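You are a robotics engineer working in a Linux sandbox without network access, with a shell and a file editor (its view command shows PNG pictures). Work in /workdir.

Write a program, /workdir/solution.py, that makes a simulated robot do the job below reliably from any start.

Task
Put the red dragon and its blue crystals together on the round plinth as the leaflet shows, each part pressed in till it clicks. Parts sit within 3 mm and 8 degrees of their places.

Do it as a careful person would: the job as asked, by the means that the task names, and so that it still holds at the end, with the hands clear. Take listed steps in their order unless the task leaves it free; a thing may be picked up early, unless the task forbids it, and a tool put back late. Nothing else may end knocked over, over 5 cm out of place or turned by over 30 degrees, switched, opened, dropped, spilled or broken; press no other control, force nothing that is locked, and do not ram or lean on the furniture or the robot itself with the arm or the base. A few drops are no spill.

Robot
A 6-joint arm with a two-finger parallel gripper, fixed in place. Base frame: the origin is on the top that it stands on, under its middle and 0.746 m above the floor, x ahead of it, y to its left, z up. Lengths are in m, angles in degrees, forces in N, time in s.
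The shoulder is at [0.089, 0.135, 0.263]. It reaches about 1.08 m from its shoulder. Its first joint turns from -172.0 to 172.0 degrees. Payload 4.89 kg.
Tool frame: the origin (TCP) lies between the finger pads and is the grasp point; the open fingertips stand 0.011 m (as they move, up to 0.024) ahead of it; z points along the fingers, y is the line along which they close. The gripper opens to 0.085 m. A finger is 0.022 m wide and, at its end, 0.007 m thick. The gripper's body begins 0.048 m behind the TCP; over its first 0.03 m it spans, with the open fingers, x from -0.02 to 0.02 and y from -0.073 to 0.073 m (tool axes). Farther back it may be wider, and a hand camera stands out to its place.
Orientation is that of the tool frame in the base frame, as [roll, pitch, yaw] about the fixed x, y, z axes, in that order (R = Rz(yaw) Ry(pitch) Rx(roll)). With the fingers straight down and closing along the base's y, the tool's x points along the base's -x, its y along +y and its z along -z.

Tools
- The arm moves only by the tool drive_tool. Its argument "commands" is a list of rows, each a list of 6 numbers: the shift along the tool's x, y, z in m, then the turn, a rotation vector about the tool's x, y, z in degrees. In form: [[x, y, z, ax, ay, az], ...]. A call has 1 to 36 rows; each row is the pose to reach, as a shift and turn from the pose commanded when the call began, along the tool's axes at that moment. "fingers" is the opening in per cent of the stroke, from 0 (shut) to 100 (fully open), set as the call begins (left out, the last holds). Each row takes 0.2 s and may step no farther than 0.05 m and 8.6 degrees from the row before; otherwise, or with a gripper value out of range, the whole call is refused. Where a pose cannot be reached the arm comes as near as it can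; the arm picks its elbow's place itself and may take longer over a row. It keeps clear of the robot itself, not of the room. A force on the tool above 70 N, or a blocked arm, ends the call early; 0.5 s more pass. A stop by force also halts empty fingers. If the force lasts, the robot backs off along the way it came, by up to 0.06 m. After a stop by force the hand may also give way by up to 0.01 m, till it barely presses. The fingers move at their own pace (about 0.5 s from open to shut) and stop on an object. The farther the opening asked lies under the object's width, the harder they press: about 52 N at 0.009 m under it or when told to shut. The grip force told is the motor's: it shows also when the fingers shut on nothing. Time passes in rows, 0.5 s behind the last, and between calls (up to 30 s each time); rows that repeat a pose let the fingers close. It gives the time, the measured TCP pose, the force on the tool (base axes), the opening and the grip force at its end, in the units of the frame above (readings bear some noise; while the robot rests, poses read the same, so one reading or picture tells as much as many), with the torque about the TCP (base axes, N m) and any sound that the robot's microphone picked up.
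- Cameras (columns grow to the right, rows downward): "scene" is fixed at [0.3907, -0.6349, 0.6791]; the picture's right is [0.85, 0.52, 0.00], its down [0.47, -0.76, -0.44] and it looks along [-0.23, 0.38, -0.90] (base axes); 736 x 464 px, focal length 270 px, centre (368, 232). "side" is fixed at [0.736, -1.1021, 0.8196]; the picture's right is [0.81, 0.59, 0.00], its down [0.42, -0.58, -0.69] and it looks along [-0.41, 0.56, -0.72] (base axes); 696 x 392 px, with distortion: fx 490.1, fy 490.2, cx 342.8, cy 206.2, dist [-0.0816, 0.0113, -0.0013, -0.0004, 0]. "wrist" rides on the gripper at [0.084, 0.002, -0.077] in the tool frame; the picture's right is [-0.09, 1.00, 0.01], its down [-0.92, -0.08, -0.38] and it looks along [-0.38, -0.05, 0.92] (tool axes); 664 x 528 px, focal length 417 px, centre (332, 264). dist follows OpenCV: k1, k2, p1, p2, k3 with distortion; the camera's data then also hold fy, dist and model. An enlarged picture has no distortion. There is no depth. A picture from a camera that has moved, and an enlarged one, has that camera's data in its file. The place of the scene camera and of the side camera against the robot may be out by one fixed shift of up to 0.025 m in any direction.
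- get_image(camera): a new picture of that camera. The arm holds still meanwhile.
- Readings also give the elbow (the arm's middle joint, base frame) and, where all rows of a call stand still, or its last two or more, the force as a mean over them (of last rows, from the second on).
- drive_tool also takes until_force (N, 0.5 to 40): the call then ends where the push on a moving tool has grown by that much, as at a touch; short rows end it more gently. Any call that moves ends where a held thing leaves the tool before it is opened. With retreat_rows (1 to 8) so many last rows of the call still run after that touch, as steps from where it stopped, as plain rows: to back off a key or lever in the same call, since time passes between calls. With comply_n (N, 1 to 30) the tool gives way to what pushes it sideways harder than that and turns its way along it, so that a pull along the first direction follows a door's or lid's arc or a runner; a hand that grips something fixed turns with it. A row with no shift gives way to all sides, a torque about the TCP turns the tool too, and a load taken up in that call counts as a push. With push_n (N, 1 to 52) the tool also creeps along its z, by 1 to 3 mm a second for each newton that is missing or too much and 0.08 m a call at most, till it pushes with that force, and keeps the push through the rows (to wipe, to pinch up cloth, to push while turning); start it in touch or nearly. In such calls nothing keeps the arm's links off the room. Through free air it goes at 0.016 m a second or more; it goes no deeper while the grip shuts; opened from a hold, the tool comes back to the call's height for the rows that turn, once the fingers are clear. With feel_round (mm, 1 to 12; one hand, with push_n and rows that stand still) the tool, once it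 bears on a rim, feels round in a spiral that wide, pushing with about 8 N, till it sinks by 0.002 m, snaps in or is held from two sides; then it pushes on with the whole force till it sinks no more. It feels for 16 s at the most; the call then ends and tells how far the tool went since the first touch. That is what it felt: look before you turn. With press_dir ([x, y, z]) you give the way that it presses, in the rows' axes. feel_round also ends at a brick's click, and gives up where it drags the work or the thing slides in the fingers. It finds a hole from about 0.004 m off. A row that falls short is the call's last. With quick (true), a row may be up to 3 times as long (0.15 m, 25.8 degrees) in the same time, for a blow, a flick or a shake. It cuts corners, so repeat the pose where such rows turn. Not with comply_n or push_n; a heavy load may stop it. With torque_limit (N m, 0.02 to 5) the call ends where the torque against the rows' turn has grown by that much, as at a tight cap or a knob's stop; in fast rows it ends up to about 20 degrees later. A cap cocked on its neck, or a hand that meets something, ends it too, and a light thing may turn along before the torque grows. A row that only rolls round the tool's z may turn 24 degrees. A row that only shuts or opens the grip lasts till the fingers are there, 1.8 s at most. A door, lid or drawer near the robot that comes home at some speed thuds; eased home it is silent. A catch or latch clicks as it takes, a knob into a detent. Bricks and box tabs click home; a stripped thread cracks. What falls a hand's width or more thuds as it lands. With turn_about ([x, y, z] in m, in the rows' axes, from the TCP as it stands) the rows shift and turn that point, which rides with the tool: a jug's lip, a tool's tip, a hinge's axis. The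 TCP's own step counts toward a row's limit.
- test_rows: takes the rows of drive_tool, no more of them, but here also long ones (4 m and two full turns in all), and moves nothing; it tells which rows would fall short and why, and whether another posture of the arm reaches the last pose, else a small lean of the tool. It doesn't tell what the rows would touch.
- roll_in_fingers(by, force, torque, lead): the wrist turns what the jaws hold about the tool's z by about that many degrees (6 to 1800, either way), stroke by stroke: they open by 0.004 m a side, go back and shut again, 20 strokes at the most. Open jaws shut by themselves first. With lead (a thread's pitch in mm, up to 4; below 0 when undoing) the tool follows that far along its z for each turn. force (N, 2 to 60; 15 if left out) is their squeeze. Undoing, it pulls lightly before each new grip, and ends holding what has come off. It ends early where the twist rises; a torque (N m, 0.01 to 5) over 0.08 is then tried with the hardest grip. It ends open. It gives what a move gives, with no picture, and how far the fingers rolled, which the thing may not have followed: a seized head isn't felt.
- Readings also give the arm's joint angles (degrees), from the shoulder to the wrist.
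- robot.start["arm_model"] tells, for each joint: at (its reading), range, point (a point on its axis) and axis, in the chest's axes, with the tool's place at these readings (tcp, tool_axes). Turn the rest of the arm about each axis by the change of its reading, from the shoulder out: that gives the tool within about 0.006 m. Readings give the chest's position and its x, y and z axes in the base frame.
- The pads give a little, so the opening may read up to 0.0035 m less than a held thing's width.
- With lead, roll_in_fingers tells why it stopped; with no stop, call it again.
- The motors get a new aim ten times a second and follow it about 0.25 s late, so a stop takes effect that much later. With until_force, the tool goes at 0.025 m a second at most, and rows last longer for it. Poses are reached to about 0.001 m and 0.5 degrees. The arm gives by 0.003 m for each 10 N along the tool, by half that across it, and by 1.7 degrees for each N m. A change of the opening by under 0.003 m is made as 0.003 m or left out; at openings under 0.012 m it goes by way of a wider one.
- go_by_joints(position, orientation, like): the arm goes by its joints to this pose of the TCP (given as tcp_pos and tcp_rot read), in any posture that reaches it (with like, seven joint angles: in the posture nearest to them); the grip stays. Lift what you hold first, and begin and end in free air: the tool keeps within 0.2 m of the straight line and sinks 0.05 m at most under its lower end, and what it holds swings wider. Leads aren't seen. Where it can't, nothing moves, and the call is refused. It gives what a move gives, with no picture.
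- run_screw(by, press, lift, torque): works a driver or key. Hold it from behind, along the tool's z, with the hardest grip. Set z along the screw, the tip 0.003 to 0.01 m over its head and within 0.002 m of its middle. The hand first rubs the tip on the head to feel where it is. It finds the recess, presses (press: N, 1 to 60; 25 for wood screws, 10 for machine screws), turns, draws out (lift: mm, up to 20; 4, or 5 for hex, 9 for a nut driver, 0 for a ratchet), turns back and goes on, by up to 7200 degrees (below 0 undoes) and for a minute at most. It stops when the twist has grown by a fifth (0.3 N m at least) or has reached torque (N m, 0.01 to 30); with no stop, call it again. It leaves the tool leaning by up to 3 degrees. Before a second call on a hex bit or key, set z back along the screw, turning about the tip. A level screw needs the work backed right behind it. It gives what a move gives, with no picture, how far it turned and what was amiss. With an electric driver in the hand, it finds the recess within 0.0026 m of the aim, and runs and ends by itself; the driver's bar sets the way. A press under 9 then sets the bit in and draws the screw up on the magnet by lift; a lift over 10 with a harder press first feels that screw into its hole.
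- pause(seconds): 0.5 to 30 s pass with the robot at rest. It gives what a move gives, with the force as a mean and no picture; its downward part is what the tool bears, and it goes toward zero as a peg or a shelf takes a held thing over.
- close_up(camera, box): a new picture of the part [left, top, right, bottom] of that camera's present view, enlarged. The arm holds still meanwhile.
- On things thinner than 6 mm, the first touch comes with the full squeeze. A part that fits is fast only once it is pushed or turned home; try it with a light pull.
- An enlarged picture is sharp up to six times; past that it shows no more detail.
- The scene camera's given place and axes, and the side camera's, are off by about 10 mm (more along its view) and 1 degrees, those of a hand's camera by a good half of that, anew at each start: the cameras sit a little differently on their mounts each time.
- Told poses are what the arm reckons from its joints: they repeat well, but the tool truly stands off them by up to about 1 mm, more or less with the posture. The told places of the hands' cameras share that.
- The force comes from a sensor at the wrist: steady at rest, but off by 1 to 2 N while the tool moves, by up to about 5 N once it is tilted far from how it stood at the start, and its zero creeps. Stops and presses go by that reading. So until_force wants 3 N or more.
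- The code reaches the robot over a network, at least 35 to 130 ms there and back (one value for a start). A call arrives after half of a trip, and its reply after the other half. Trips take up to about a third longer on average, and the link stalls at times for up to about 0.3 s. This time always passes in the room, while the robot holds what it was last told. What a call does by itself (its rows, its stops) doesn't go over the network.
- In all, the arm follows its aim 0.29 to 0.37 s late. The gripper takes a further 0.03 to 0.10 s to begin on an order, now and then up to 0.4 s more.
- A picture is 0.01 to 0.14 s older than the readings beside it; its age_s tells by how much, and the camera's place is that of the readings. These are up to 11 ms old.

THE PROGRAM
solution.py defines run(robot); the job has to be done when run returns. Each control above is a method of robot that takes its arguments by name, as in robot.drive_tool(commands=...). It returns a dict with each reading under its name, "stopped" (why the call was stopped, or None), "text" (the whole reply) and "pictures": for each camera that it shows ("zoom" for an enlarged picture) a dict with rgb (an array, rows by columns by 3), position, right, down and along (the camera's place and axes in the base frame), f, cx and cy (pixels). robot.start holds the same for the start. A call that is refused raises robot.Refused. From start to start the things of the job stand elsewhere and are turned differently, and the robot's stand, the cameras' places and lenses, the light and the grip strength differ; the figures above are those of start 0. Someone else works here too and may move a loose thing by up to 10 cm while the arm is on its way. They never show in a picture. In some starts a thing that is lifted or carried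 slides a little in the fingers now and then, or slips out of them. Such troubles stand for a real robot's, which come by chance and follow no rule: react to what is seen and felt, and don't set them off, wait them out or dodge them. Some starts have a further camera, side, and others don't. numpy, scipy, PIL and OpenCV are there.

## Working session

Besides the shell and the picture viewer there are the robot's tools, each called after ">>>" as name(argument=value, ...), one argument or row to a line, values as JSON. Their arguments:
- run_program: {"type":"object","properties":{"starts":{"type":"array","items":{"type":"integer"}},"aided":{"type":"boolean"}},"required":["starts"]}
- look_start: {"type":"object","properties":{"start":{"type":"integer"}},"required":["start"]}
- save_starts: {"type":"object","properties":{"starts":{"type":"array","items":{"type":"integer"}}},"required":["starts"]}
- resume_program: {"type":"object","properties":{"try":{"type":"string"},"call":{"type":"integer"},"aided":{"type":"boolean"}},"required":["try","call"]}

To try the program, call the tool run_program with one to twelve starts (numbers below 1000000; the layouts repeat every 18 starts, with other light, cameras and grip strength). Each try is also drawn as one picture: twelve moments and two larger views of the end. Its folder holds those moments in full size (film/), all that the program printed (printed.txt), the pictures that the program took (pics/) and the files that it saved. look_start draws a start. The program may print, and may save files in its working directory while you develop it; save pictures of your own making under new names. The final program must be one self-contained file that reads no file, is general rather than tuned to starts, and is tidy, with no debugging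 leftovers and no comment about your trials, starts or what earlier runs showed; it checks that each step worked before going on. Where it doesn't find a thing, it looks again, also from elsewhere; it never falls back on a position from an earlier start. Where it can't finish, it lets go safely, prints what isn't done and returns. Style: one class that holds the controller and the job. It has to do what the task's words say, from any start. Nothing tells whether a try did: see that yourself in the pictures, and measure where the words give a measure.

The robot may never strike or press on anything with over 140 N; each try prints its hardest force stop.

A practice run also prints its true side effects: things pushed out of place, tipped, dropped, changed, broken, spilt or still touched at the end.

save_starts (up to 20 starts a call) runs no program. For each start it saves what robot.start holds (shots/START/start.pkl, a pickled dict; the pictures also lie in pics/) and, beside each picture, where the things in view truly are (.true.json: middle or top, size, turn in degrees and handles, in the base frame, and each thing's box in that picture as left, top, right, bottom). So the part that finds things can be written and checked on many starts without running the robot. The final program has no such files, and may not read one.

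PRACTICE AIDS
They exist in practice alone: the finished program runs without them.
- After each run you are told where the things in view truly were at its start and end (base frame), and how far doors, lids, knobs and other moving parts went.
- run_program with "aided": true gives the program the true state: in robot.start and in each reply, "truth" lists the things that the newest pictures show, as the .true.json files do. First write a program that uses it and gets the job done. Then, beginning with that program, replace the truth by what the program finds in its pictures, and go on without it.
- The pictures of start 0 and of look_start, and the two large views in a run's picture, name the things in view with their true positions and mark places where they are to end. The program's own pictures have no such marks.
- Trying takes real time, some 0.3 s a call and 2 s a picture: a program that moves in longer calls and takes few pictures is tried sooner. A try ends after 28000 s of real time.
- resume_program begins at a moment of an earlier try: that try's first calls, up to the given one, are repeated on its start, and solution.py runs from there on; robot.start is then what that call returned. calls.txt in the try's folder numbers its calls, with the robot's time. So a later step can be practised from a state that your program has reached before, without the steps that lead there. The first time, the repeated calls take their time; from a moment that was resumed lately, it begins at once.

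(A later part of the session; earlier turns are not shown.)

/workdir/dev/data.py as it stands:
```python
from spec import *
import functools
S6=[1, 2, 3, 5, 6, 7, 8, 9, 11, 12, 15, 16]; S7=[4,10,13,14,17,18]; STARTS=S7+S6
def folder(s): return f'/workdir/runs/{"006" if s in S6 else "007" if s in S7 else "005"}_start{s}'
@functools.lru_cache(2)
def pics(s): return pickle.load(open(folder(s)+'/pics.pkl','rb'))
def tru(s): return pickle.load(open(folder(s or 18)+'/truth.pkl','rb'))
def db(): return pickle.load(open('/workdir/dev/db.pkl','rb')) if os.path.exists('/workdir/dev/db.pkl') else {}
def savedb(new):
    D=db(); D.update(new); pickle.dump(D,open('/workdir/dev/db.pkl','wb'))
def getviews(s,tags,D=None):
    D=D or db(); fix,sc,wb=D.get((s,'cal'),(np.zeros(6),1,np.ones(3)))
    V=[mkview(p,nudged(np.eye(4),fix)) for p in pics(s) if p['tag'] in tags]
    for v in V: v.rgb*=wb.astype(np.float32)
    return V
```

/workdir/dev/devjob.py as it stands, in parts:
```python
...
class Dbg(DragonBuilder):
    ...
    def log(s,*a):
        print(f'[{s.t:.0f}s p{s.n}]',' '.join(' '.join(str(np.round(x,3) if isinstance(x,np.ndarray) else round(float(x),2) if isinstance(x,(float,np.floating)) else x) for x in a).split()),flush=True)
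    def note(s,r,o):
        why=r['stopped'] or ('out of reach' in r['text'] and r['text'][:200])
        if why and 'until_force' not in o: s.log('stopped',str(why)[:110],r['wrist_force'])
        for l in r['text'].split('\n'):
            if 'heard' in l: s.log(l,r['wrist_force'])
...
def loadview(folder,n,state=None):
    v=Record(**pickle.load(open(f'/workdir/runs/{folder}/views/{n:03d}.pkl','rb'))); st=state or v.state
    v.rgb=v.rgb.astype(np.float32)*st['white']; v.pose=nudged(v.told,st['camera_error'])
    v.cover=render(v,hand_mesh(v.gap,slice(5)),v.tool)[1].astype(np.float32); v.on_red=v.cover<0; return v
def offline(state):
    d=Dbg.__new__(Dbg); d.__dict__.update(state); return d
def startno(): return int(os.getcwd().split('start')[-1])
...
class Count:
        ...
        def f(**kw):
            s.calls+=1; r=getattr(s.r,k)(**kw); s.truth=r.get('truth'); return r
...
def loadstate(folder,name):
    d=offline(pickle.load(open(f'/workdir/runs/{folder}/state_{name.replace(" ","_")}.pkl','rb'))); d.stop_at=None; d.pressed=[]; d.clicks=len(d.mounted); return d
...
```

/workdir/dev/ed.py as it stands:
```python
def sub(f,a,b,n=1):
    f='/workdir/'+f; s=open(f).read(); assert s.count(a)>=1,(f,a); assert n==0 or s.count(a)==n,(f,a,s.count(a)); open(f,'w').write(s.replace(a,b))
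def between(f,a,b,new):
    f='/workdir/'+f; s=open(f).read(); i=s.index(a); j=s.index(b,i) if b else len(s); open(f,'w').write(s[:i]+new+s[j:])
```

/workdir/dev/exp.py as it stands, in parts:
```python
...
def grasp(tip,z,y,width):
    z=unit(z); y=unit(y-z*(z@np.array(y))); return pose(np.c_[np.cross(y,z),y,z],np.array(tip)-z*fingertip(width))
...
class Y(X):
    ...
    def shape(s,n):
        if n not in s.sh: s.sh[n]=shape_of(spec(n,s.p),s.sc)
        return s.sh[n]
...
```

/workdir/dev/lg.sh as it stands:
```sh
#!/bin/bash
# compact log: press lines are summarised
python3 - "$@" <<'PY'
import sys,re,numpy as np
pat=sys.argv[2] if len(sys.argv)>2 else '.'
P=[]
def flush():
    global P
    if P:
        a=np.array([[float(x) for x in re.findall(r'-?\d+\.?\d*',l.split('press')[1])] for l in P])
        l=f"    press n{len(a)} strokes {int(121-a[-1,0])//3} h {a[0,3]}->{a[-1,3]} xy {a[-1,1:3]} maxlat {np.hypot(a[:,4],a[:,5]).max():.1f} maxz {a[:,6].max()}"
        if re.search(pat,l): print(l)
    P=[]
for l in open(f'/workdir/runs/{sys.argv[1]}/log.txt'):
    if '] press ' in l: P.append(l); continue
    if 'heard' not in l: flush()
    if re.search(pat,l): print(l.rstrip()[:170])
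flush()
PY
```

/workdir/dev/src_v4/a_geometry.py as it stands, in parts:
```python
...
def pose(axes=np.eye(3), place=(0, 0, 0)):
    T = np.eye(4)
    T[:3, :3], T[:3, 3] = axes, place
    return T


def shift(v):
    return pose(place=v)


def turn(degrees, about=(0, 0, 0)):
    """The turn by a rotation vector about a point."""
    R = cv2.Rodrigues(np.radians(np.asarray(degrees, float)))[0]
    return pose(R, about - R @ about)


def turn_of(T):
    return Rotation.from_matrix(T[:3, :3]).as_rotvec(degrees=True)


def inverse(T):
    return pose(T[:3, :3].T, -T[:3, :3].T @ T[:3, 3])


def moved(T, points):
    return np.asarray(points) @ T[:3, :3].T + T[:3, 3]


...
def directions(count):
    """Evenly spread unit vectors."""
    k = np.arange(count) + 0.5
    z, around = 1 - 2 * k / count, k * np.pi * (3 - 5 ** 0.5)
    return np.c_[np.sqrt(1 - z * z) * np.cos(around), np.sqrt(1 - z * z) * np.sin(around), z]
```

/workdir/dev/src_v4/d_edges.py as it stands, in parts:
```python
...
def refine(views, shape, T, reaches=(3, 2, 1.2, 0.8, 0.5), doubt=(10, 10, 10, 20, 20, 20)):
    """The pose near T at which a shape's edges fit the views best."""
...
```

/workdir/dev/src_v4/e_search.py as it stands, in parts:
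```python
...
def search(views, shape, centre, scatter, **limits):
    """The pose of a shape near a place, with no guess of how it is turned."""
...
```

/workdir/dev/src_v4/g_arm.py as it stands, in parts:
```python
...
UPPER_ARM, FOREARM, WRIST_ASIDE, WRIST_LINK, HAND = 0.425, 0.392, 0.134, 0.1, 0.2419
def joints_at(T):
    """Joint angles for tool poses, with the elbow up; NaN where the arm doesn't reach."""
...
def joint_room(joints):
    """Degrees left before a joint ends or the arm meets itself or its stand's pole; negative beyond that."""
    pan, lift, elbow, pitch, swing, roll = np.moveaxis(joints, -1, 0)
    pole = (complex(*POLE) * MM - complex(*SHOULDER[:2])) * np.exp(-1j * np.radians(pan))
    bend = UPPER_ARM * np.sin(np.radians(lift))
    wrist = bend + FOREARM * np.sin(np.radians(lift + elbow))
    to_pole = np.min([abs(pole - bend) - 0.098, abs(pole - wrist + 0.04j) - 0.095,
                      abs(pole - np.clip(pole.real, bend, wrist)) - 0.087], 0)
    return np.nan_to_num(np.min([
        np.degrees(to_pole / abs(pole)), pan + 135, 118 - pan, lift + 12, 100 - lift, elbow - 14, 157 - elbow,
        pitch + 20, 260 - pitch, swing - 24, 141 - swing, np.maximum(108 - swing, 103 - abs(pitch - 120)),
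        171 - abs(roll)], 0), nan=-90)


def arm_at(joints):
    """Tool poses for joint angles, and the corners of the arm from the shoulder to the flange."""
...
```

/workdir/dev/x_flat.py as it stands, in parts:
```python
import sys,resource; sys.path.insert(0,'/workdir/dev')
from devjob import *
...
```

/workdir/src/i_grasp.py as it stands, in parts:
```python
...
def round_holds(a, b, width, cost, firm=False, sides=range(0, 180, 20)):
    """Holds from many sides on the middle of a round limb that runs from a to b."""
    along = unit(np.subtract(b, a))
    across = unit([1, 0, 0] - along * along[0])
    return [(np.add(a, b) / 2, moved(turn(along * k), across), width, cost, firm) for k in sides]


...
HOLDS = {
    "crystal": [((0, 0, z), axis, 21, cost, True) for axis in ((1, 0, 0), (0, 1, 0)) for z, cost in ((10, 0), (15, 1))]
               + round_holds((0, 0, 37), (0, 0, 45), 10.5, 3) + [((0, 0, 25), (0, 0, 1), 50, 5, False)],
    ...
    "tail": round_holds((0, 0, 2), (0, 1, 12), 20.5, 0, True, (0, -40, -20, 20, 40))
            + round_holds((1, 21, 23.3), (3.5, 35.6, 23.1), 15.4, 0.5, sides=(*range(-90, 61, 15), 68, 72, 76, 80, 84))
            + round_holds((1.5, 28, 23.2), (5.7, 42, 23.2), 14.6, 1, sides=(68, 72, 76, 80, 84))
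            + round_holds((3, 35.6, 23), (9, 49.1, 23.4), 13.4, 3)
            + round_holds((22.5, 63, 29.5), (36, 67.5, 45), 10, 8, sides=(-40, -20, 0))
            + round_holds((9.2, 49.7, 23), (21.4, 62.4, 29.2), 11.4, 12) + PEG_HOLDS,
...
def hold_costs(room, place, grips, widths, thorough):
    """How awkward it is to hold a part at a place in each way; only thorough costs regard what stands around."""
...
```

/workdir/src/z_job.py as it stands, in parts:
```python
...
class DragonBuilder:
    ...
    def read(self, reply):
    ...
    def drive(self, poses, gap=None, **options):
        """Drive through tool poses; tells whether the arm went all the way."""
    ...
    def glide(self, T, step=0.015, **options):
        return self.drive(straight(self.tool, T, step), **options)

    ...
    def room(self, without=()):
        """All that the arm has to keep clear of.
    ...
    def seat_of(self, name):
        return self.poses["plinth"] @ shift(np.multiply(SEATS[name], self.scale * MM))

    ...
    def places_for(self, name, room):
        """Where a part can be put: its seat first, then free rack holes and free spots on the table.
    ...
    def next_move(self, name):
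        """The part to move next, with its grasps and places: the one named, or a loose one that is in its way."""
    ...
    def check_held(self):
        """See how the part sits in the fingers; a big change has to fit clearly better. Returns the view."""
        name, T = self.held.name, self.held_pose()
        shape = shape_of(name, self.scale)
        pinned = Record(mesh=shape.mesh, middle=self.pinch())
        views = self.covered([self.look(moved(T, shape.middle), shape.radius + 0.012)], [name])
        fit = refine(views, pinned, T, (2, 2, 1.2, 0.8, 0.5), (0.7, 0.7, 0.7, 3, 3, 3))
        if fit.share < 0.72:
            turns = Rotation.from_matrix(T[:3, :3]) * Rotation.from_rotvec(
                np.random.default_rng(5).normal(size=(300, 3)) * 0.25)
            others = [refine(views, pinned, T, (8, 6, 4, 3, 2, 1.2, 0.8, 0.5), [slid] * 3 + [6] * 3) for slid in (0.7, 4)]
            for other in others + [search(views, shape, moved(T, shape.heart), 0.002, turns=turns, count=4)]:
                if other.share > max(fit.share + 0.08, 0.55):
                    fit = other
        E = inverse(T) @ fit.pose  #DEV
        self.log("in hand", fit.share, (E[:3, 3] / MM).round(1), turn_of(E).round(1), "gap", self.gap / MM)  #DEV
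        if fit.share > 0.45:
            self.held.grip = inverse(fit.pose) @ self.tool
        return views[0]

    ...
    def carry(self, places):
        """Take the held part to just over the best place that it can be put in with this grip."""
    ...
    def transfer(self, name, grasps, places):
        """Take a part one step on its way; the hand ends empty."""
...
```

View /workdir/v/a.png

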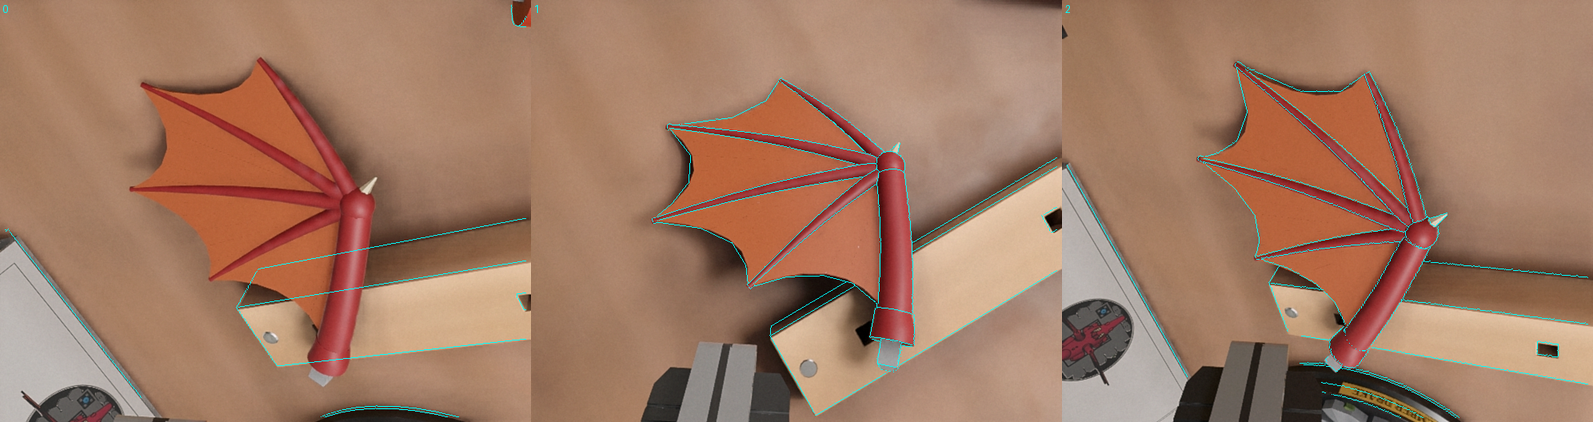

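```bash
cd /workdir && cp -r src dev/src_v5 && cat > /tmp/e.py <<'E'
import sys; sys.path.insert(0,'/workdir/dev')
from ed import *
sub('src/g_arm.py','''                      abs(pole - np.clip(pole.real, bend, wrist)) - 0.087], 0)''','''                      abs(pole - np.clip(pole.real, bend, wrist)) - 0.087,
                      abs(pole - np.minimum(bend, 0) - WRIST_ASIDE * 1j) - 0.107], 0)''')
sub('src/i_grasp.py','''for z, cost in ((10, 0), (15, 1))]''','''for z, cost in ((11, 0), (16.5, 0.7))]''')
sub('src/i_grasp.py','''sides=(*range(-90, 61, 15), 68, 72, 76, 80, 84))
            + round_holds((1.5, 28, 23.2), (5.7, 42, 23.2), 14.6, 1, sides=(68, 72, 76, 80, 84))
''','''sides=(*range(-90, 61, 15), 84))
''')
sub('src/i_grasp.py','''(36, 67.5, 45), 10, 8, sides''','''(36, 67.5, 45), 10, 5.5, sides''')
between('src/z_job.py','''        fit = refine(views, pinned, T, (2, 2, 1.2, 0.8, 0.5), (0.7, 0.7, 0.7, 3, 3, 3))''','''        E = inverse(T) @ fit.pose  #DEV''','''        fit = Record(share=-1)
        for degrees in np.r_[[0 * UP], 2 * np.eye(3), -2 * np.eye(3), 4 * directions(8)]:
            if fit.share < 0.86:
                other = refine(views, pinned, T @ turn(degrees, pinned.middle), (2, 2, 1.2, 0.8, 0.5), [0.7] * 3 + [3] * 3)
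                fit = other if other.share > fit.share + 0.06 else fit
        if fit.share < 0.72:
            turns = Rotation.from_matrix(T[:3, :3]) * Rotation.from_rotvec(
                np.random.default_rng(5).normal(size=(300, 3)) * 0.25)
            others = [refine(views, pinned, T, (8, 6, 4, 3, 2, 1.2, 0.8, 0.5), [slid] * 3 + [6] * 3) for slid in (0.7, 4)]
            for other in others + [search(views, shape, moved(T, shape.heart), 0.002, turns=turns, count=4)]:
                fit = other if other.share > max(fit.share + 0.1, 0.55) else fit
''')
sub('dev/devjob.py','''        why=r['stopped'] or ('out of reach' in r['text'] and r['text'][:200])
        if why and 'until_force' not in o: s.log('stopped',str(why)[:110],r['wrist_force'])''','''        why=r['stopped'] or ' '.join(l for l in r['text'].split('\\n') if 'out of reach' in l)
        if why and o.get('until_force',10)>=10: s.log('stopped',r['tcp_pos'],r['tcp_rot'],r['wrist_force'],r['moment'],str(why)[:200])''')
E
python3 /tmp/e.py; grep -n "checkpoint left wing" runs/037_start{54,62}/log.txt; sed -n '/ 592\.[0-9] s/p;/ 59[3-9]\.[0-9] s/p;/ 60[0-1]\.[0-9] s/p' runs/037_start54/calls.txt; cat > solution.py <<'E'
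import sys,resource; sys.path.insert(0,'/workdir/dev')
from devjob import *
def run(robot):
    s=startno()
    d=offline(loadview(f'037_start{s}',{54:81,62:96}[s]).state); d.lens=loadstate(f'037_start{s}','tail').lens
    d.robot=Count(robot); d.read(robot.drive_tool(commands=[[0]*6]))
    try:
        if s==54: d.transfer(*d.next_move('left wing'))
        else:
            d.check_held(); d.carry(d.places_for('left wing',d.room()))
    except Exception: traceback.print_exc(file=sys.stdout)
E
```

```text
runs/037_start54/log.txt:184:[547s p71] === checkpoint left wing call 385
runs/037_start62/log.txt:206:[625s p91] === checkpoint left wing call 455
418 592.1 s drive_tool
419 592.2 s close_up
420 597.0 s drive_tool
421 599.4 s drive_tool
422 600.5 s drive_tool
```

>>> resume_program(
  try="037_start54",
  call=419,
  aided=true,
)

```text
start 54: the program ran to its end; ended at 602 s after 4 calls; force stops 0; side effects: none; picture: runs/038_start54/film.png
truly, at the start (base frame, m): dragon plinth middle [0.151, -0.537, 0.008], turned 158.0 degrees; crystal cluster middle [0.379, -0.507, 0.005], turned 117.0 degrees; dragon body middle [0.363, -0.82, 0.02], turned 142.0 degrees; dragon tail middle [0.433, -0.669, 0.016], turned 95.0 degrees; dragon wing middle [0.173, -0.807, 0.064], turned 90.0 degrees; dragon wing middle [0.173, -0.322, 0.064], turned 90.0 degrees; dragon neck middle [0.315, -0.277, 0.004], turned -128.0 degrees; dragon head middle [0.461, -0.502, 0.004], turned 18.0 degrees
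truly, at the end (base frame, m): dragon plinth middle [0.151, -0.536, 0.008], turned 158.0 degrees; crystal cluster middle [0.135, -0.475, 0.04], turned -23.0 degrees; dragon body middle [0.147, -0.545, 0.052], turned 158.0 degrees; dragon tail middle [0.107, -0.597, 0.108], turned 154.0 degrees; dragon wing middle [0.207, -0.572, 0.132], turned 154.0 degrees; dragon wing middle [0.173, -0.313, 0.011], turned 140.0 degrees; dragon neck middle [0.315, -0.277, 0.004], turned -128.0 degrees; dragon head middle [0.461, -0.502, 0.004], turned 18.0 degrees; leaflet middle [-0.074, -0.509, 0.122], turned 89.0 degrees
[593s p81] plan left wing 48.26 ['table', 'table', 'left rack', 'plinth'] () False
[598s p81] stopped [0.1516, -0.3883, 0.0864] [162.6, -29.1, 61.7] [-1.1, -0.7, 0.1] [0.04, -0.18, 0.03] out of reach, approached as far as the arm can: row 3 (row 3: the arm would meet the robot's body; short by 0.005 m and 2.0 degrees)
Traceback (most recent call last):
  File "solution.py", line 8, in run
    if s==54: d.transfer(*d.next_move('left wing'))
              ~~~~~~~~~~^^^^^^^^^^^^^^^^^^^^^^^^^^^
  File "/workdir/src/z_job.py", line 673, in transfer
    self.pick(name, grasps)
    ~~~~~~~~~^^^^^^^^^^^^^^
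  File "/workdir/src/z_job.py", line 498, in pick
    shape, T, grasp = shape_of(name, self.scale), self.poses[name], self.reach_for(name, grasps)
                                                                    ~~~~~~~~~~~~~~^^^^^^^^^^^^^^
  File "/workdir/src/z_job.py", line 492, in reach_for
    if self.travel(self.poses[name] @ grasp.pose @ shift(-STAND_OFF * UP), grasp.width + PLAY, 0.04):
       ~~~~~~~~~~~^^^^^^^^^^^^^^^^^^^^^^^^^^^^^^^^^^^^^^^^^^^^^^^^^^^^^^^^^^^^^^^^^^^^^^^^^^^^^^^^^^
  File "/workdir/src/z_job.py", line 101, in travel
    raise Setback("the arm was stopped on its way")
core.Setback: the arm was stopped on its way
```

>>> resume_program(
  try="037_start62",
  call=473,
  aided=true,
)

```text
start 62: the program ran to its end; ended at 659 s after 6 calls; force stops 0; side effects: drake wing r is still touched; picture: runs/039_start62/film.png
truly, at the start (base frame, m): dragon plinth middle [0.05, -0.568, 0.006], turned 0.0 degrees; crystal cluster middle [0.087, -0.407, 0.002], turned -106.0 degrees; dragon body middle [0.312, -0.941, 0.018], turned 151.0 degrees; dragon tail middle [0.291, -0.608, 0.014], turned 30.0 degrees; dragon wing middle [0.086, -0.786, 0.063], turned 92.0 degrees; dragon wing middle [0.068, -0.298, 0.063], turned 92.0 degrees; dragon neck middle [0.28, -0.269, 0.002], turned -105.0 degrees; dragon head middle [0.014, -0.404, 0.002], turned 56.0 degrees
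truly, at the end (base frame, m): dragon plinth middle [0.05, -0.568, 0.006], turned 0.0 degrees; crystal cluster middle [0.088, -0.62, 0.038], turned 180.0 degrees; dragon body middle [0.05, -0.558, 0.051], turned 0.0 degrees; dragon tail middle [0.067, -0.493, 0.108], turned -2.0 degrees; dragon wing middle [-0.017, -0.555, 0.133], turned -4.0 degrees; dragon wing middle [0.15, -0.522, 0.168], turned 11.0 degrees; dragon neck middle [0.28, -0.269, 0.002], turned -105.0 degrees; dragon head middle [0.014, -0.404, 0.002], turned 57.0 degrees; leaflet middle [-0.19, -0.567, 0.129], turned 97.0 degrees
[651s p97] in hand 0.93 [0.5 0.1 0.3] [-0.9 -0.4 -0.1] gap 13.5
[656s p97] stopped [0.0765, -0.5512, 0.1678] [-179.6, -15.4, 3.0] [-0.1, 0.7, 0.0] [-0.11, 0.0, -0.05] out of reach, approached as far as the arm can: row 1 (row 1: the arm would meet the robot's body; short by 0.015 m and 3.0 degrees)
Traceback (most recent call last):
  File "solution.py", line 10, in run
    d.check_held(); d.carry(d.places_for('left wing',d.room()))
                    ~~~~~~~^^^^^^^^^^^^^^^^^^^^^^^^^^^^^^^^^^^^
  File "/workdir/src/z_job.py", line 569, in carry
    if costs[k] < np.inf and self.travel(over @ held.grip, gentle=0.03):
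                             ~~~~~~~~~~~^^^^^^^^^^^^^^^^^^^^^^^^^^^^^^^
  File "/workdir/src/z_job.py", line 101, in travel
    raise Setback("the arm was stopped on its way")
core.Setback: the arm was stopped on its way
```

```bash
cd /workdir/dev && cat > t35.py <<'E'
from devjob import *
for p,r in (([0.1516, -0.3883, 0.0864],[162.6, -29.1, 61.7]),([0.0765, -0.5512, 0.1678],[-179.6, -15.4, 3.0])):
    T=pose(Rotation.from_euler('xyz',r,degrees=True).as_matrix(),p); j=joints_at(T); print(j.round(1),joint_room(j))
    print(arm_at(j)[1].round(3), moved(T,[.1,0,-.12]))
    pan, lift, elbow, pitch, swing, roll = j
    pole = (complex(*POLE) * MM - complex(*SHOULDER[:2])) * np.exp(-1j * np.radians(pan))
    bend = UPPER_ARM * np.sin(np.radians(lift))
    wrist = bend + FOREARM * np.sin(np.radians(lift + elbow)); print(pole,bend,wrist,abs(pole-bend),abs(pole-wrist+.04j))
E
python3 t35.py; grep -l test_rows ../runs/*/solution.py; ls ../runs/00[1-9]*/ | head -60
```

```text
[-110.4   18.7  129.3  121.4   68.9    7.4] 1.836477304884762
[[ 0.186 -0.047  0.263]
 [ 0.138 -0.175  0.666]
 [ 0.012 -0.128  0.666]
 [-0.06  -0.322  0.333]
 [ 0.066 -0.369  0.333]
 [ 0.035 -0.453  0.288]
 [ 0.069 -0.434  0.23 ]] [ 0.135  -0.3434  0.2351]
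(0.20570958706122244-0.09425266994150006j) 0.13641140428053383 0.3439341800471163 0.11698634077449843 0.14849037107468402
[-108.8   19.5  110.4  123.7   75.9   67.4] 3.289294487188105
[[ 0.187 -0.043  0.263]
 [ 0.141 -0.178  0.664]
 [ 0.014 -0.134  0.664]
 [-0.082 -0.419  0.412]
 [ 0.044 -0.462  0.412]
 [ 0.012 -0.556  0.401]
 [ 0.031 -0.555  0.334]] [ 0.141  -0.5487  0.31  ]
(0.20298266991232997-0.09999017809396124j) 0.14204723580115072 0.44254549879892424 0.11709467471059457 0.24695985595212197
../runs/012_start18/solution.py
../runs/002_start0/:
calls.txt
film
film.png
pics
printed.txt
solution.py

../runs/003_start0/:
calls.txt
film
film.png
pics
printed.txt
solution.py

../runs/005_start0/:
calls.txt
film
film.png
pics
pics.pkl
printed.txt
solution.py

../runs/006_start1/:
calls.txt
film
film.png
pics
pics.pkl
printed.txt
solution.py
truth.pkl

../runs/006_start11/:
calls.txt
film
film.png
pics
pics.pkl
printed.txt
solution.py
truth.pkl

../runs/006_start12/:
calls.txt
film
film.png
pics
pics.pkl
printed.txt
solution.py
truth.pkl

../runs/006_start15/:
calls.txt
film
film.png
pics
```

View /workdir/runs/039_start62/film.png

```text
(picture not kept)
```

```bash
cd /workdir && cat runs/012_start18/solution.py; head -c 2500 runs/012_start18/printed.txt; ls runs/012_start18
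```

```text
import sys,re; sys.path.insert(0,'/workdir/dev')
from exp import *
def run(robot):
    d=X(robot); f=open('map.txt','w')
    def sweep(q0,j,to,n=28):
        q1=np.array(q0,float); q1[j]=to
        Q=np.r_[np.linspace(joints_at(d.T),q0,7)[1:],np.linspace(q0,q1,n)]; I=inverse(d.T)
        r=robot.test_rows(commands=[list(map(float,np.r_[(I@T)[:3,3],turn_of(I@T)])) for T in arm_at(Q)[0]])
        m=re.search(r'row (\d+): ([^;]*)',r['text'])
        print(q0,j,(Q[int(m[1])-1].round(),m[2]) if m else 'free',file=f); return r
    d.up(0.15); d.go(arm_at(np.array([-70,15,100,120,90,0.]))[0])
    for q2,q3 in [(-12,130),(0,120),(12,122),(30,135),(30,100),(45,100),(60,60),(75,30)]:
        r=sweep([-95,q2,q3,120,90,0],0,-149)
    print(r['text'][:700],r.keys())
    for q5 in (20,50,90,130,160):
        for q6 in (0,90,170):
            sweep([-70,15,80,120,q5,q6],3,270); sweep([-70,15,80,80,q5,q6],3,-60)
    for q6 in (0,90,-90,170):
        for q4 in (60,180):
            sweep([-70,15,80,q4,90,q6],4,5); sweep([-70,15,80,q4,90,q6],4,169)
    for q2 in (0,20,40): sweep([-70,q2,120,150,90,0],2,165)
    d.go(arm_at(np.array([-30,15,100,120,90,0.]))[0])
    sweep([40,20,100,120,90,0],0,169); f.close()
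every row is in reach dict_keys(['stopped', 'text', 'every row is in reach', 'truth', 'pictures'])
calls.txt
film
film.png
map.txt
pics
printed.txt
solution.py
```

```bash
cd /workdir && cat > solution.py <<'E'
import sys,re; sys.path.insert(0,'/workdir/dev')
from devjob import *
def run(robot):
    d=Dbg(robot); f=open('map.txt','w')
    def go(q):
        Q=np.linspace(joints_at(d.tool),q,60)[1:]; d.drive(list(arm_at(Q)[0]))
    def sweep(q0,j,to,n=30):
        q1=np.array(q0,float); q1[j]=to
        Q=np.r_[np.linspace(joints_at(d.tool),q0,7)[1:],np.linspace(q0,q1,n)]; I=inverse(d.tool)
        try: r=robot.test_rows(commands=[list(map(float,np.r_[(I@T)[:3,3],turn_of(I@T)])) for T in arm_at(Q)[0]])
        except robot.Refused as e: print(q0,e); return
        m=re.search(r'row (\d+): ([^;]*)',r['text'])
        print(*(Q[int(m[1])-1] if m else q1).round(1),'|',m[2] if m else 'free',file=f); return r
    d.glide(shift([0,0,.25])@d.tool); go(np.array([-80,15,90,105,90,0.]))
    for q2 in (-10,0,8,14,20,26,32,40,50,65):
        for s in (100,120,135,150,165):
            if 20<s-q2<156 and arm_at(np.array([0,q2,s-q2,s,90,0.]))[0][2,3]>0.03: sweep([-100,q2,s-q2,s,90,0],0,-129)
    go(np.array([0,15,90,105,90,0.])); go(np.array([80,15,90,105,90,0.]))
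    for q2 in (-11,-8,-5,-2,0,5,20,40):
        sweep([85,q2,125-q2,125,90,0],0,128.5)
    f.close(); print(open('map.txt').read())
E
```

```text
(no output)
```

>>> run_program(
  starts=[62,18],
  aided=true,
)

```text
start 62: the program ran to its end; ended at 39 s after 51 calls; force stops 1, the hardest at 102 N; side effects: none; picture: runs/040_start62/film.png
truly, at the start (base frame, m): dragon plinth middle [0.05, -0.568, 0.006], turned 0.0 degrees; crystal cluster middle [0.087, -0.407, 0.002], turned -106.0 degrees; dragon body middle [0.312, -0.941, 0.018], turned 151.0 degrees; dragon tail middle [0.291, -0.608, 0.014], turned 30.0 degrees; dragon wing middle [0.086, -0.786, 0.063], turned 92.0 degrees; dragon wing middle [0.068, -0.298, 0.063], turned 92.0 degrees; dragon neck middle [0.28, -0.269, 0.002], turned -105.0 degrees; dragon head middle [0.014, -0.404, 0.002], turned 56.0 degrees
truly, at the end (base frame, m): dragon plinth middle [0.05, -0.568, 0.006], turned 0.0 degrees; crystal cluster middle [0.087, -0.407, 0.002], turned -106.0 degrees; dragon body middle [0.312, -0.941, 0.018], turned 151.0 degrees; dragon tail middle [0.291, -0.608, 0.014], turned 30.0 degrees; dragon wing middle [0.086, -0.786, 0.063], turned 92.0 degrees; dragon wing middle [0.068, -0.298, 0.063], turned 92.0 degrees; dragon neck middle [0.28, -0.269, 0.002], turned -105.0 degrees; dragon head middle [0.014, -0.404, 0.002], turned 56.0 degrees
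e arm would meet the robot's body
-115.0 8.0 92.0 100.0 90.0 0.0 | the arm would meet the robot's body
-115.0 8.0 112.0 120.0 90.0 0.0 | the arm would meet the robot's body
-116.0 8.0 127.0 135.0 90.0 0.0 | the arm would meet the robot's body
-107.0 8.0 142.0 150.0 90.0 0.0 | the arm would meet the robot's body
-112.0 14.0 86.0 100.0 90.0 0.0 | the arm would meet the robot's body
-114.0 14.0 106.0 120.0 90.0 0.0 | the arm would meet the robot's body
-115.0 14.0 121.0 135.0 90.0 0.0 | the arm would meet the robot's body
-112.0 14.0 136.0 150.0 90.0 0.0 | the arm would meet the robot's body
-107.0 14.0 151.0 165.0 90.0 0.0 | the arm would meet the robot's body
-109.0 20.0 80.0 100.0 90.0 0.0 | the arm would meet the robot's body
-109.0 20.0 100.0 120.0 90.0 0.0 | the arm would meet the robot's body
-110.0 20.0 115.0 135.0 90.0 0.0 | the arm would meet the robot's body
-110.0 20.0 130.0 150.0 90.0 0.0 | the arm would meet the robot's body
-108.0 20.0 145.0 165.0 90.0 0.0 | the arm would meet the robot's body
-111.0 26.0 74.0 100.0 90.0 0.0 | the arm would meet the robot's body
-111.0 26.0 94.0 120.0 90.0 0.0 | the arm would meet the robot's body
-110.0 26.0 109.0 135.0 90.0 0.0 | the arm would meet the robot's body
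-110.0 26.0 124.0 150.0 90.0 0.0 | the arm would meet the robot's body
-113.0 32.0 68.0 100.0 90.0 0.0 | the arm would meet the robot's body
-113.0 32.0 88.0 120.0 90.0 0.0 | the arm would meet the robot's body
-113.0 32.0 103.0 135.0 90.0 0.0 | the arm would meet the robot's body
-113.0 32.0 118.0 150.0 90.0 0.0 | the arm would meet the robot's body
-116.0 40.0 60.0 100.0 90.0 0.0 | the arm would meet the robot's body
-116.0 40.0 80.0 120.0 90.0 0.0 | the arm would meet the robot's body
-117.0 40.0 95.0 135.0 90.0 0.0 | the arm would meet the robot's body
-129.0 50.0 50.0 100.0 90.0 0.0 | the arm would meet the robot's body
-129.0 50.0 70.0 120.0 90.0 0.0 | free
-129.0 65.0 35.0 100.0 90.0 0.0 | free
86.5 -11.0 136.0 125.0 90.0 0.0 | the arm would meet the robot's body
95.5 -8.0 133.0 125.0 90.0 0.0 | the arm would meet the robot's body
103.0 -5.0 130.0 125.0 90.0 0.0 | the arm would meet the robot's body
110.5 -2.0 127.0 125.0 90.0 0.0 | the arm would meet the robot's body
116.5 0.0 125.0 125.0 90.0 0.0 | the arm would meet the robot's body
124.0 5.0 120.0 125.0 90.0 0.0 | the arm would meet the robot's body
127.0 20.0 105.0 125.0 90.0 0.0 | the arm would meet the robot's body
125.5 40.0 85.0 125.0 90.0 0.0 | the arm would meet the robot's body

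start 18: the program ran to its end; ended at 41 s after 51 calls; force stops 1, the hardest at 98 N; side effects: none; picture: runs/040_start18/film.png
truly, at the start (base frame, m): dragon plinth middle [0.149, -0.537, 0.008], turned 158.0 degrees; crystal cluster middle [0.377, -0.507, 0.005], turned 117.0 degrees; dragon body middle [0.361, -0.82, 0.02], turned 142.0 degrees; dragon tail middle [0.431, -0.669, 0.016], turned 95.0 degrees; dragon wing middle [0.171, -0.807, 0.064], turned 90.0 degrees; dragon wing middle [0.171, -0.321, 0.064], turned 90.0 degrees; dragon neck middle [0.313, -0.276, 0.004], turned -128.0 degrees; dragon head middle [0.459, -0.502, 0.004], turned 18.0 degrees
truly, at the end (base frame, m): dragon plinth middle [0.149, -0.537, 0.008], turned 158.0 degrees; crystal cluster middle [0.377, -0.507, 0.005], turned 117.0 degrees; dragon body middle [0.361, -0.82, 0.02], turned 142.0 degrees; dragon tail middle [0.431, -0.669, 0.016], turned 95.0 degrees; dragon wing middle [0.171, -0.807, 0.064], turned 90.0 degrees; dragon wing middle [0.171, -0.321, 0.064], turned 90.0 degrees; dragon neck middle [0.313, -0.276, 0.004], turned -128.0 degrees; dragon head middle [0.459, -0.502, 0.004], turned 18.0 degrees
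e arm would meet the robot's body
-115.0 8.0 92.0 100.0 90.0 0.0 | the arm would meet the robot's body
-115.0 8.0 112.0 120.0 90.0 0.0 | the arm would meet the robot's body
-115.0 8.0 127.0 135.0 90.0 0.0 | the arm would meet the robot's body
-107.0 8.0 142.0 150.0 90.0 0.0 | the arm would meet the robot's body
-112.0 14.0 86.0 100.0 90.0 0.0 | the arm would meet the robot's body
-114.0 14.0 106.0 120.0 90.0 0.0 | the arm would meet the robot's body
-115.0 14.0 121.0 135.0 90.0 0.0 | the arm would meet the robot's body
-112.0 14.0 136.0 150.0 90.0 0.0 | the arm would meet the robot's body
-107.0 14.0 151.0 165.0 90.0 0.0 | the arm would meet the robot's body
-109.0 20.0 80.0 100.0 90.0 0.0 | the arm would meet the robot's body
-109.0 20.0 100.0 120.0 90.0 0.0 | the arm would meet the robot's body
-109.0 20.0 115.0 135.0 90.0 0.0 | the arm would meet the robot's body
-110.0 20.0 130.0 150.0 90.0 0.0 | the arm would meet the robot's body
-107.0 20.0 145.0 165.0 90.0 0.0 | the arm would meet the robot's body
-111.0 26.0 74.0 100.0 90.0 0.0 | the arm would meet the robot's body
-111.0 26.0 94.0 120.0 90.0 0.0 | the arm would meet the robot's body
-110.0 26.0 109.0 135.0 90.0 0.0 | the arm would meet the robot's body
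-109.0 26.0 124.0 150.0 90.0 0.0 | the arm would meet the robot's body
-113.0 32.0 68.0 100.0 90.0 0.0 | the arm would meet the robot's body
-113.0 32.0 88.0 120.0 90.0 0.0 | the arm would meet the robot's body
-113.0 32.0 103.0 135.0 90.0 0.0 | the arm would meet the robot's body
-112.0 32.0 118.0 150.0 90.0 0.0 | the arm would meet the robot's body
-116.0 40.0 60.0 100.0 90.0 0.0 | the arm would meet the robot's body
-116.0 40.0 80.0 120.0 90.0 0.0 | the arm would meet the robot's body
-117.0 40.0 95.0 135.0 90.0 0.0 | the arm would meet the robot's body
-129.0 50.0 50.0 100.0 90.0 0.0 | the arm would meet the robot's body
-129.0 50.0 70.0 120.0 90.0 0.0 | free
-129.0 65.0 35.0 100.0 90.0 0.0 | free
86.5 -11.0 136.0 125.0 90.0 0.0 | the arm would meet the robot's body
95.5 -8.0 133.0 125.0 90.0 0.0 | the arm would meet the robot's body
103.0 -5.0 130.0 125.0 90.0 0.0 | the arm would meet the robot's body
110.5 -2.0 127.0 125.0 90.0 0.0 | the arm would meet the robot's body
116.5 0.0 125.0 125.0 90.0 0.0 | the arm would meet the robot's body
122.5 5.0 120.0 125.0 90.0 0.0 | the arm would meet the robot's body
125.5 20.0 105.0 125.0 90.0 0.0 | the arm would meet the robot's body
124.0 40.0 85.0 125.0 90.0 0.0 | the arm would meet the robot's body
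```

```bash
cd /workdir/dev && cat > t36.py <<'E'
from devjob import *
for l in open('/workdir/runs/040_start18/map.txt'):
    j=np.array(list(map(float,l.split('|')[0].split())))
    pan, lift, elbow, pitch, swing, roll = j
    pole = (complex(*POLE) * MM - complex(*SHOULDER[:2])) * np.exp(-1j * np.radians(pan))
    bend = UPPER_ARM * np.sin(np.radians(lift))
    wrist = bend + FOREARM * np.sin(np.radians(lift + elbow)); print(j[:3],l.split('|')[1][:5],round(float(joint_room(j)),1),np.round([pole-bend,pole-wrist],3),np.round([abs(pole-bend),abs(pole-wrist+.04j)],3))
E
python3 t36.py
```

```text
[-109.  -10.  110.]  the  2.0 [ 0.277-0.099j -0.109-0.099j] [0.294 0.124]
[-107.  -10.  130.]  the  -0.4 [ 0.274-0.106j -0.066-0.106j] [0.293 0.093]
[-109.  -10.  145.]  the  -9.1 [ 0.277-0.099j -0.   -0.099j] [0.294 0.059]
[-115.    0.  100.]  the  -2.4 [ 0.213-0.077j -0.173-0.077j] [0.226 0.177]
[-115.    0.  120.]  the  -2.4 [ 0.213-0.077j -0.127-0.077j] [0.226 0.132]
[-108.    0.  135.]  the  0.8 [ 0.202-0.103j -0.076-0.103j] [0.226 0.098]
[-109.    0.  150.]  the  -9.0 [0.203-0.099j 0.007-0.099j] [0.226 0.06 ]
[-115.    8.   92.]  the  -2.4 [ 0.153-0.077j -0.233-0.077j] [0.172 0.236]
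[-115.    8.  112.]  the  -2.4 [ 0.153-0.077j -0.186-0.077j] [0.172 0.19 ]
[-115.    8.  127.]  the  -2.4 [ 0.153-0.077j -0.124-0.077j] [0.172 0.129]
[-107.    8.  142.]  the  -2.2 [ 0.141-0.106j -0.055-0.106j] [0.176 0.086]
[-112.   14.   86.]  the  0.4 [ 0.105-0.088j -0.281-0.088j] [0.138 0.285]
[-114.   14.  106.]  the  -1.5 [ 0.108-0.081j -0.231-0.081j] [0.135 0.235]
[-115.   14.  121.]  the  -2.4 [ 0.11 -0.077j -0.167-0.077j] [0.134 0.172]
[-112.   14.  136.]  the  0.4 [ 0.105-0.088j -0.091-0.088j] [0.138 0.103]
[-107.   14.  151.]  the  -7.2 [ 0.097-0.106j -0.004-0.106j] [0.144 0.066]
[-109.   20.   80.]  the  3.1 [ 0.058-0.099j -0.328-0.099j] [0.115 0.333]
[-109.   20.  100.]  the  3.1 [ 0.058-0.099j -0.281-0.099j] [0.115 0.288]
[-109.   20.  115.]  the  3.1 [ 0.058-0.099j -0.219-0.099j] [0.115 0.227]
[-110.   20.  130.]  the  2.2 [ 0.06 -0.096j -0.136-0.096j] [0.113 0.147]
[-107.   20.  145.]  the  -3.5 [ 0.054-0.106j -0.047-0.106j] [0.119 0.081]
[-111.   26.   74.]  the  -0.9 [ 0.02 -0.092j -0.366-0.092j] [0.094 0.369]
[-111.   26.   94.]  the  -0.9 [ 0.02 -0.092j -0.319-0.092j] [0.094 0.323]
[-110.   26.  109.]  the  -0.1 [ 0.019-0.096j -0.258-0.096j] [0.097 0.264]
[-109.   26.  124.]  the  0.7 [ 0.017-0.099j -0.179-0.099j] [0.101 0.188]
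[-113.   32.   68.]  the  -3.0 [-0.015-0.085j -0.401-0.085j] [0.086 0.404]
[-113.   32.   88.]  the  -3.0 [-0.015-0.085j -0.355-0.085j] [0.086 0.358]
[-113.   32.  103.]  the  -3.0 [-0.015-0.085j -0.293-0.085j] [0.086 0.296]
[-112.   32.  118.]  the  -2.0 [-0.017-0.088j -0.213-0.088j] [0.09  0.218]
[-116.   40.   60.]  the  -0.9 [-0.059-0.074j -0.445-0.074j] [0.095 0.447]
[-116.   40.   80.]  the  -0.9 [-0.059-0.074j -0.399-0.074j] [0.095 0.4  ]
[-117.   40.   95.]  the  -1.8 [-0.058-0.07j -0.335-0.07j] [0.091 0.337]
[-129.   50.   50.]  the  1.3 [-0.101-0.024j -0.487-0.024j] [0.103 0.487]
[-129.   50.   70.]  free 1.3 [-0.101-0.024j -0.44 -0.024j] [0.103 0.44 ]
[-129.   65.   35.]  free 6.0 [-0.16 -0.024j -0.546-0.024j] [0.162 0.546]
[ 86.5 -11.  136. ]  the  -4.4 [-0.088+0.15j -0.409+0.15j] [0.174 0.451]
[ 95.5  -8.  133. ]  the  -3.3 [-0.085+0.175j -0.406+0.175j] [0.194 0.459]
[103.  -5. 130.]  the  -1.5 [-0.083+0.192j -0.404+0.192j] [0.209 0.466]
[110.5  -2.  127. ]  the  -0.0 [-0.079+0.206j -0.4  +0.206j] [0.221 0.47 ]
[116.5   0.  125. ]  the  0.2 [-0.072+0.215j -0.393+0.215j] [0.226 0.468]
[122.5   5.  120. ]  the  -4.5 [-0.086+0.221j -0.407+0.221j] [0.237 0.484]
[125.5  20.  105. ]  the  -7.5 [-0.183+0.223j -0.504+0.223j] [0.288 0.568]
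[124.  40.  85.]  the  -6.0 [-0.316+0.222j -0.637+0.222j] [0.387 0.689]
```

```bash
cd /workdir/dev && ./lg.sh 037_start66 | sed -n '/checkpoint tail/,$p' | head -24; cat fake.py f2.sh; cat > t37.py <<'E'
from devjob import *
v=loadview('037_start66',73); d=offline(v.state); v0=loadview('037_start66',72); d0=offline(v0.state)
room=d.room(); P=d.seat_of('tail')
for g in (d.held.grasp.pose,d0.held.grip,d.held.grip):
    T=P@g; print(T[:3,2].round(2),joints_at(T).round(),joint_room(joints_at(T)),[hold_costs(room,shift(2*MM*UP)@P,g[None],np.array([d.held.grasp.width]),t) for t in (0,1)])
E
python3 t37.py
```

```text
[389s p61] === checkpoint tail call 284
[393s p62] plinth check 0.76 doubted []
[401s p64] locate tail 0.85 [0. 0.711] up [ 0.77 -0.09 -0.63]
[401s p64] plan tail 28.89 ['table', 'plinth', 'plinth'] () False
[410s p64] grasp 48 z [-1. 0. 0.] tilt 39.0
[410s p65] pregrasp 0.63 [ 0.1 -0.2 0.1]
[414s p65] gripped 7.6 7.47 [-0.4 -0.2 -0.1]
[416s p66] in hand 0.74 [ 0.7 -0.1 0.9] [-0.3 0.5 0.9] gap 7.1
[425s p66] carried to table 18.76 up [ 0.96 -0.26 0.1 ] tilt 15.0
[427s p67] in hand 0.86 [ 0. -0.4 0.2] [-0.2 -0.6 0.7] gap 7.1
    press n3 strokes 0 h 0.7->0.7 xy [-0.6  0.2] maxlat 3.2 maxz 0.2
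[438s p67] TRUE dragon tail [ 0.419 -0.7 0.011] -> [ 0.385 -0.614 0.02 ] -85.0 84
[438s p68] plinth check 0.82 doubted []
[444s p70] locate tail 0.86 [0. 0.873] up [ 0.96 -0.25 0.09]
[444s p70] plan tail 13.88 ['plinth', 'plinth'] () False
[452s p70] grasp 20 z [-0.99 0.03 -0.1 ] tilt 13.0
[452s p71] pregrasp 0.88 [-0.2 0.1 -0.1]
[456s p71] gripped 15.5 15.33 [ 0.3 0.2 -0.3]
[459s p72] in hand 0.82 [ 0.4 -2.2 1.3] [-3.2 -3. -0.8] gap 15.5
[462s p72] carried to table 18.94 up [ 0.96 -0.26 0.1 ] tilt 15.0
[463s p73] in hand 0.85 [ 0.4 -0.3 0.1] [-0.2 -1. -0.3] gap 15.5
    press n3 strokes 0 h -0.1->-0.1 xy [-0.3  0.2] maxlat 3.1 maxz 0.3
[475s p74] plinth check 0.8 doubted []
[481s p76] locate tail 0.85 [0.001 0.978] up [ 0.96 -0.25 0.09]
from devjob import *
from t16 import why
def random_layout(seed):
    r=np.random.default_rng(seed); d=Fake.__new__(Fake); d.scale=[0.9,0.96,1.03][seed//10%3]; d.table=r.uniform(-.01,0.002); d.sizes={'stand':1.0,'leaflet':1.0}
    h=r.choice([90,90,90,135,135,180,-90])+r.uniform(-5,5)
    y={90:(60,210),135:(30,120),180:(80,210),-90:(-200,-150)}[int(round(h/45)*45)]
    B=turn(UP*h)@shift([-r.uniform(.52,.6),-r.uniform(*y)*MM,d.table])
    P=d.poses={'stand':np.eye(4),'leaflet':B@level([r.uniform(-.05,.05),r.uniform(.25,.29),0],r.uniform(-6,6))}
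    for w,k,x in zip(WINGS,RACKS,(-1,1)):
        P[k]=B@shift([.19*x,0,0]); P[w]=P[k]@shift(UP*RACK_TOP*d.scale*MM)@turn([0,2.3*x,0])
    for n in ['plinth','body','tail','head','neck','crystal']:
        tree=cKDTree(np.concatenate([moved(T,d.model(o).skin) for o,T in P.items()]))
        while True:
            if n=='plinth': T=B@level([r.uniform(-.09,.09),r.uniform(-.16,.03),0],r.uniform(0,360)); pts=moved(T,d.model(n).skin[::7])
            else:
                ups=[u for u in RESTS[n] if u[2]!=1]; up=ups[r.integers(len(ups))]
                tilt=pose(Rotation.align_vectors(UP,up)[0].as_matrix())@shift(-shape_of(n,d.scale).middle); b=bulk_of(n,d.scale)
                x=r.uniform(*{'body':(-.4,-.15),'tail':(-.35,.1)}.get(n,(-.07,.39)))
                T=B@level([x,r.uniform(-.265,.12),-moved(tilt,b)[:,2].min()],r.uniform(0,360))@tilt; pts=moved(T,b[::3])
                if length((pts-P['plinth'][:3,3])[:,:2]).min()<.089*d.scale or (abs(pts[:,:2]-[.006,-.032])<[.146,.183]).all(1).any(): continue
            if tree.query(pts,distance_upper_bound=.003)[0].min()>1: P[n]=T; break
    return d
class Fake(Dbg):
    t=0; quiet=True; force=0; robot=Record(Refused=ZeroDivisionError)
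    def press(s,*a): s.clicks+=1; s.story+='p'
    def log(s,*a):
        s.lines.append(a)
        if not s.quiet: super().log(*a)
    def drive(s,poses,gap=None,**o):
        if not len(poses): return True
        s.tool=np.array(poses[-1]); s.t+=.2*len(poses)+.5
        if gap is not None: s.gap=round(float(min(gap,OPEN)),4)
        return True
    def check_around(s,p,but): list(islice(s.look_round(p,0.05,0.38,list(s.poses.keys()-{"stand","leaflet"})),1))
    def locate(s,n):
        sh=shape_of(n,s.scale); k=len(list(islice(s.look_round(moved(s.poses[n],sh.middle),sh.radius,sought=[n]),2)))
        if k<2: s.log('SETBACK','fewviews')
        return [1]
    def check_plinth(s,*a): pass
    def check_held(s): return 1
    def aim(s,p,v): return True
    def pick(s,name,grasps):
        T=s.poses[name]; grasp=s.reach_for(name,grasps)
        s.tool=T@grasp.pose; s.gap=round(grasp.width,4); s.held=Record(name=name,grip=grasp.pose,grasp=grasp); del s.poses[name]
        s.story+=f' {name[0] if name!=s.tag else ""}h{grasps_of(name,s.scale).hold[grasp.number]}'
        p=moved(inverse(grasp.pose),np.multiply(HOLDS[name][grasps_of(name,s.scale).hold[grasp.number]][0],s.scale*MM)); dd=min((fingertip(grasp.width)-p[2])/MM,11-abs(p[0])/MM)
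        if dd<5: s.story+=f'({dd:.0f})'
    def lower(s,place):
        s.tool=place.pose@s.held.grip; s.story+={'plinth':'P','table':'T'}.get(place.on,'R')
        if place.on=='plinth' and s.held.grasp.final: s.clicks+=1
        return True
    def put_back(s,T): s.tool=T@s.held.grip; s.story+='B'; s.release()
    def next_move(s,n):
        try: return super().next_move(n)
        except Setback: raise KeyError
def play(seed,quiet=True):
    if seed<100: d=loadstate(sorted(glob.glob(f'/workdir/runs/*_start{seed}/state_crystal.pkl'))[-1].split('/')[-2],'crystal'); d.__class__=Fake
    else: d=random_layout(seed)
    d.camera=loadstate('018_start5','head').camera; d.mounted=[]; d.held=None; d.clicks=0; d.pressed=[]; d.failures={n:[] for n in SEATS}; d.gap=OPEN; d.lines=[]; d.quiet=quiet; d.story=''; d.last_seen={}
    d.on_table=[moved(d.poses[n],shape_of(n,d.scale).middle) for n in SEATS if n in d.poses and n not in WINGS]
    c=d.poses['plinth'][:3,3]; d.tool=level([*c[:2],.36],heading(c-SHOULDER)+166)@turn([180,0,0]); t0=time.time()
    while joint_room(joints_at(d.tool))<2: d.tool=turn(UP*2,SHOULDER)@d.tool
    for n in SEATS:
        d.tag=n; d.story+=' |'+n[:2]
        try:
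            if n in d.poses and os.environ.get('ONLY',n).count(n): d.keep_trying(16,d.advance,n); continue
        except (KeyError,Setback) as e:
            d.story+=' FAIL'+('r' if isinstance(e,Setback) else '')
            if not quiet: why(d,n); why(d,n,d.seat_of(n))
        d.mounted.append(n); d.clicks=len(d.mounted); d.set_plinth(d.poses['plinth'])
    print(seed,d.story,'| noroute',sum(l[0]=='no route' for l in d.lines),'setb',sum(l[0]=='SETBACK' for l in d.lines),f'{time.time()-t0:.0f}s',flush=True); return d
if __name__=='__main__':
    for s in sys.argv[1:]: play(int(s),len(sys.argv)>2)
#!/bin/bash
# two processes over the given seeds
a=(); b=(); i=0; h=$(( ($#+1)/2 )); for s in "$@"; do if (( i<h )); then a+=($s); else b+=($s); fi; i=$((i+1)); done
cd /workdir/dev; timeout ${TMO:-560} python3 fake.py "${a[@]}" > /tmp/a.txt 2>&1 & timeout ${TMO:-560} python3 fake.py "${b[@]}" > /tmp/b.txt 2>&1; wait
[ 0.21  0.97 -0.1 ] [-81.  76.  35.  27.  69. -86.] 20.830929287403173 [array([2.955]), array([3.5932])]
[ 0.2   0.97 -0.11] [-81.  76.  35.  27.  69. -86.] 20.592628424895977 [array([2.9515]), array([4.636])]
[ 0.19  0.98 -0.05] [-81.  79.  30.  22.  70. -91.] 15.720451765926349 [array([3.3929]), array([inf])]
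```

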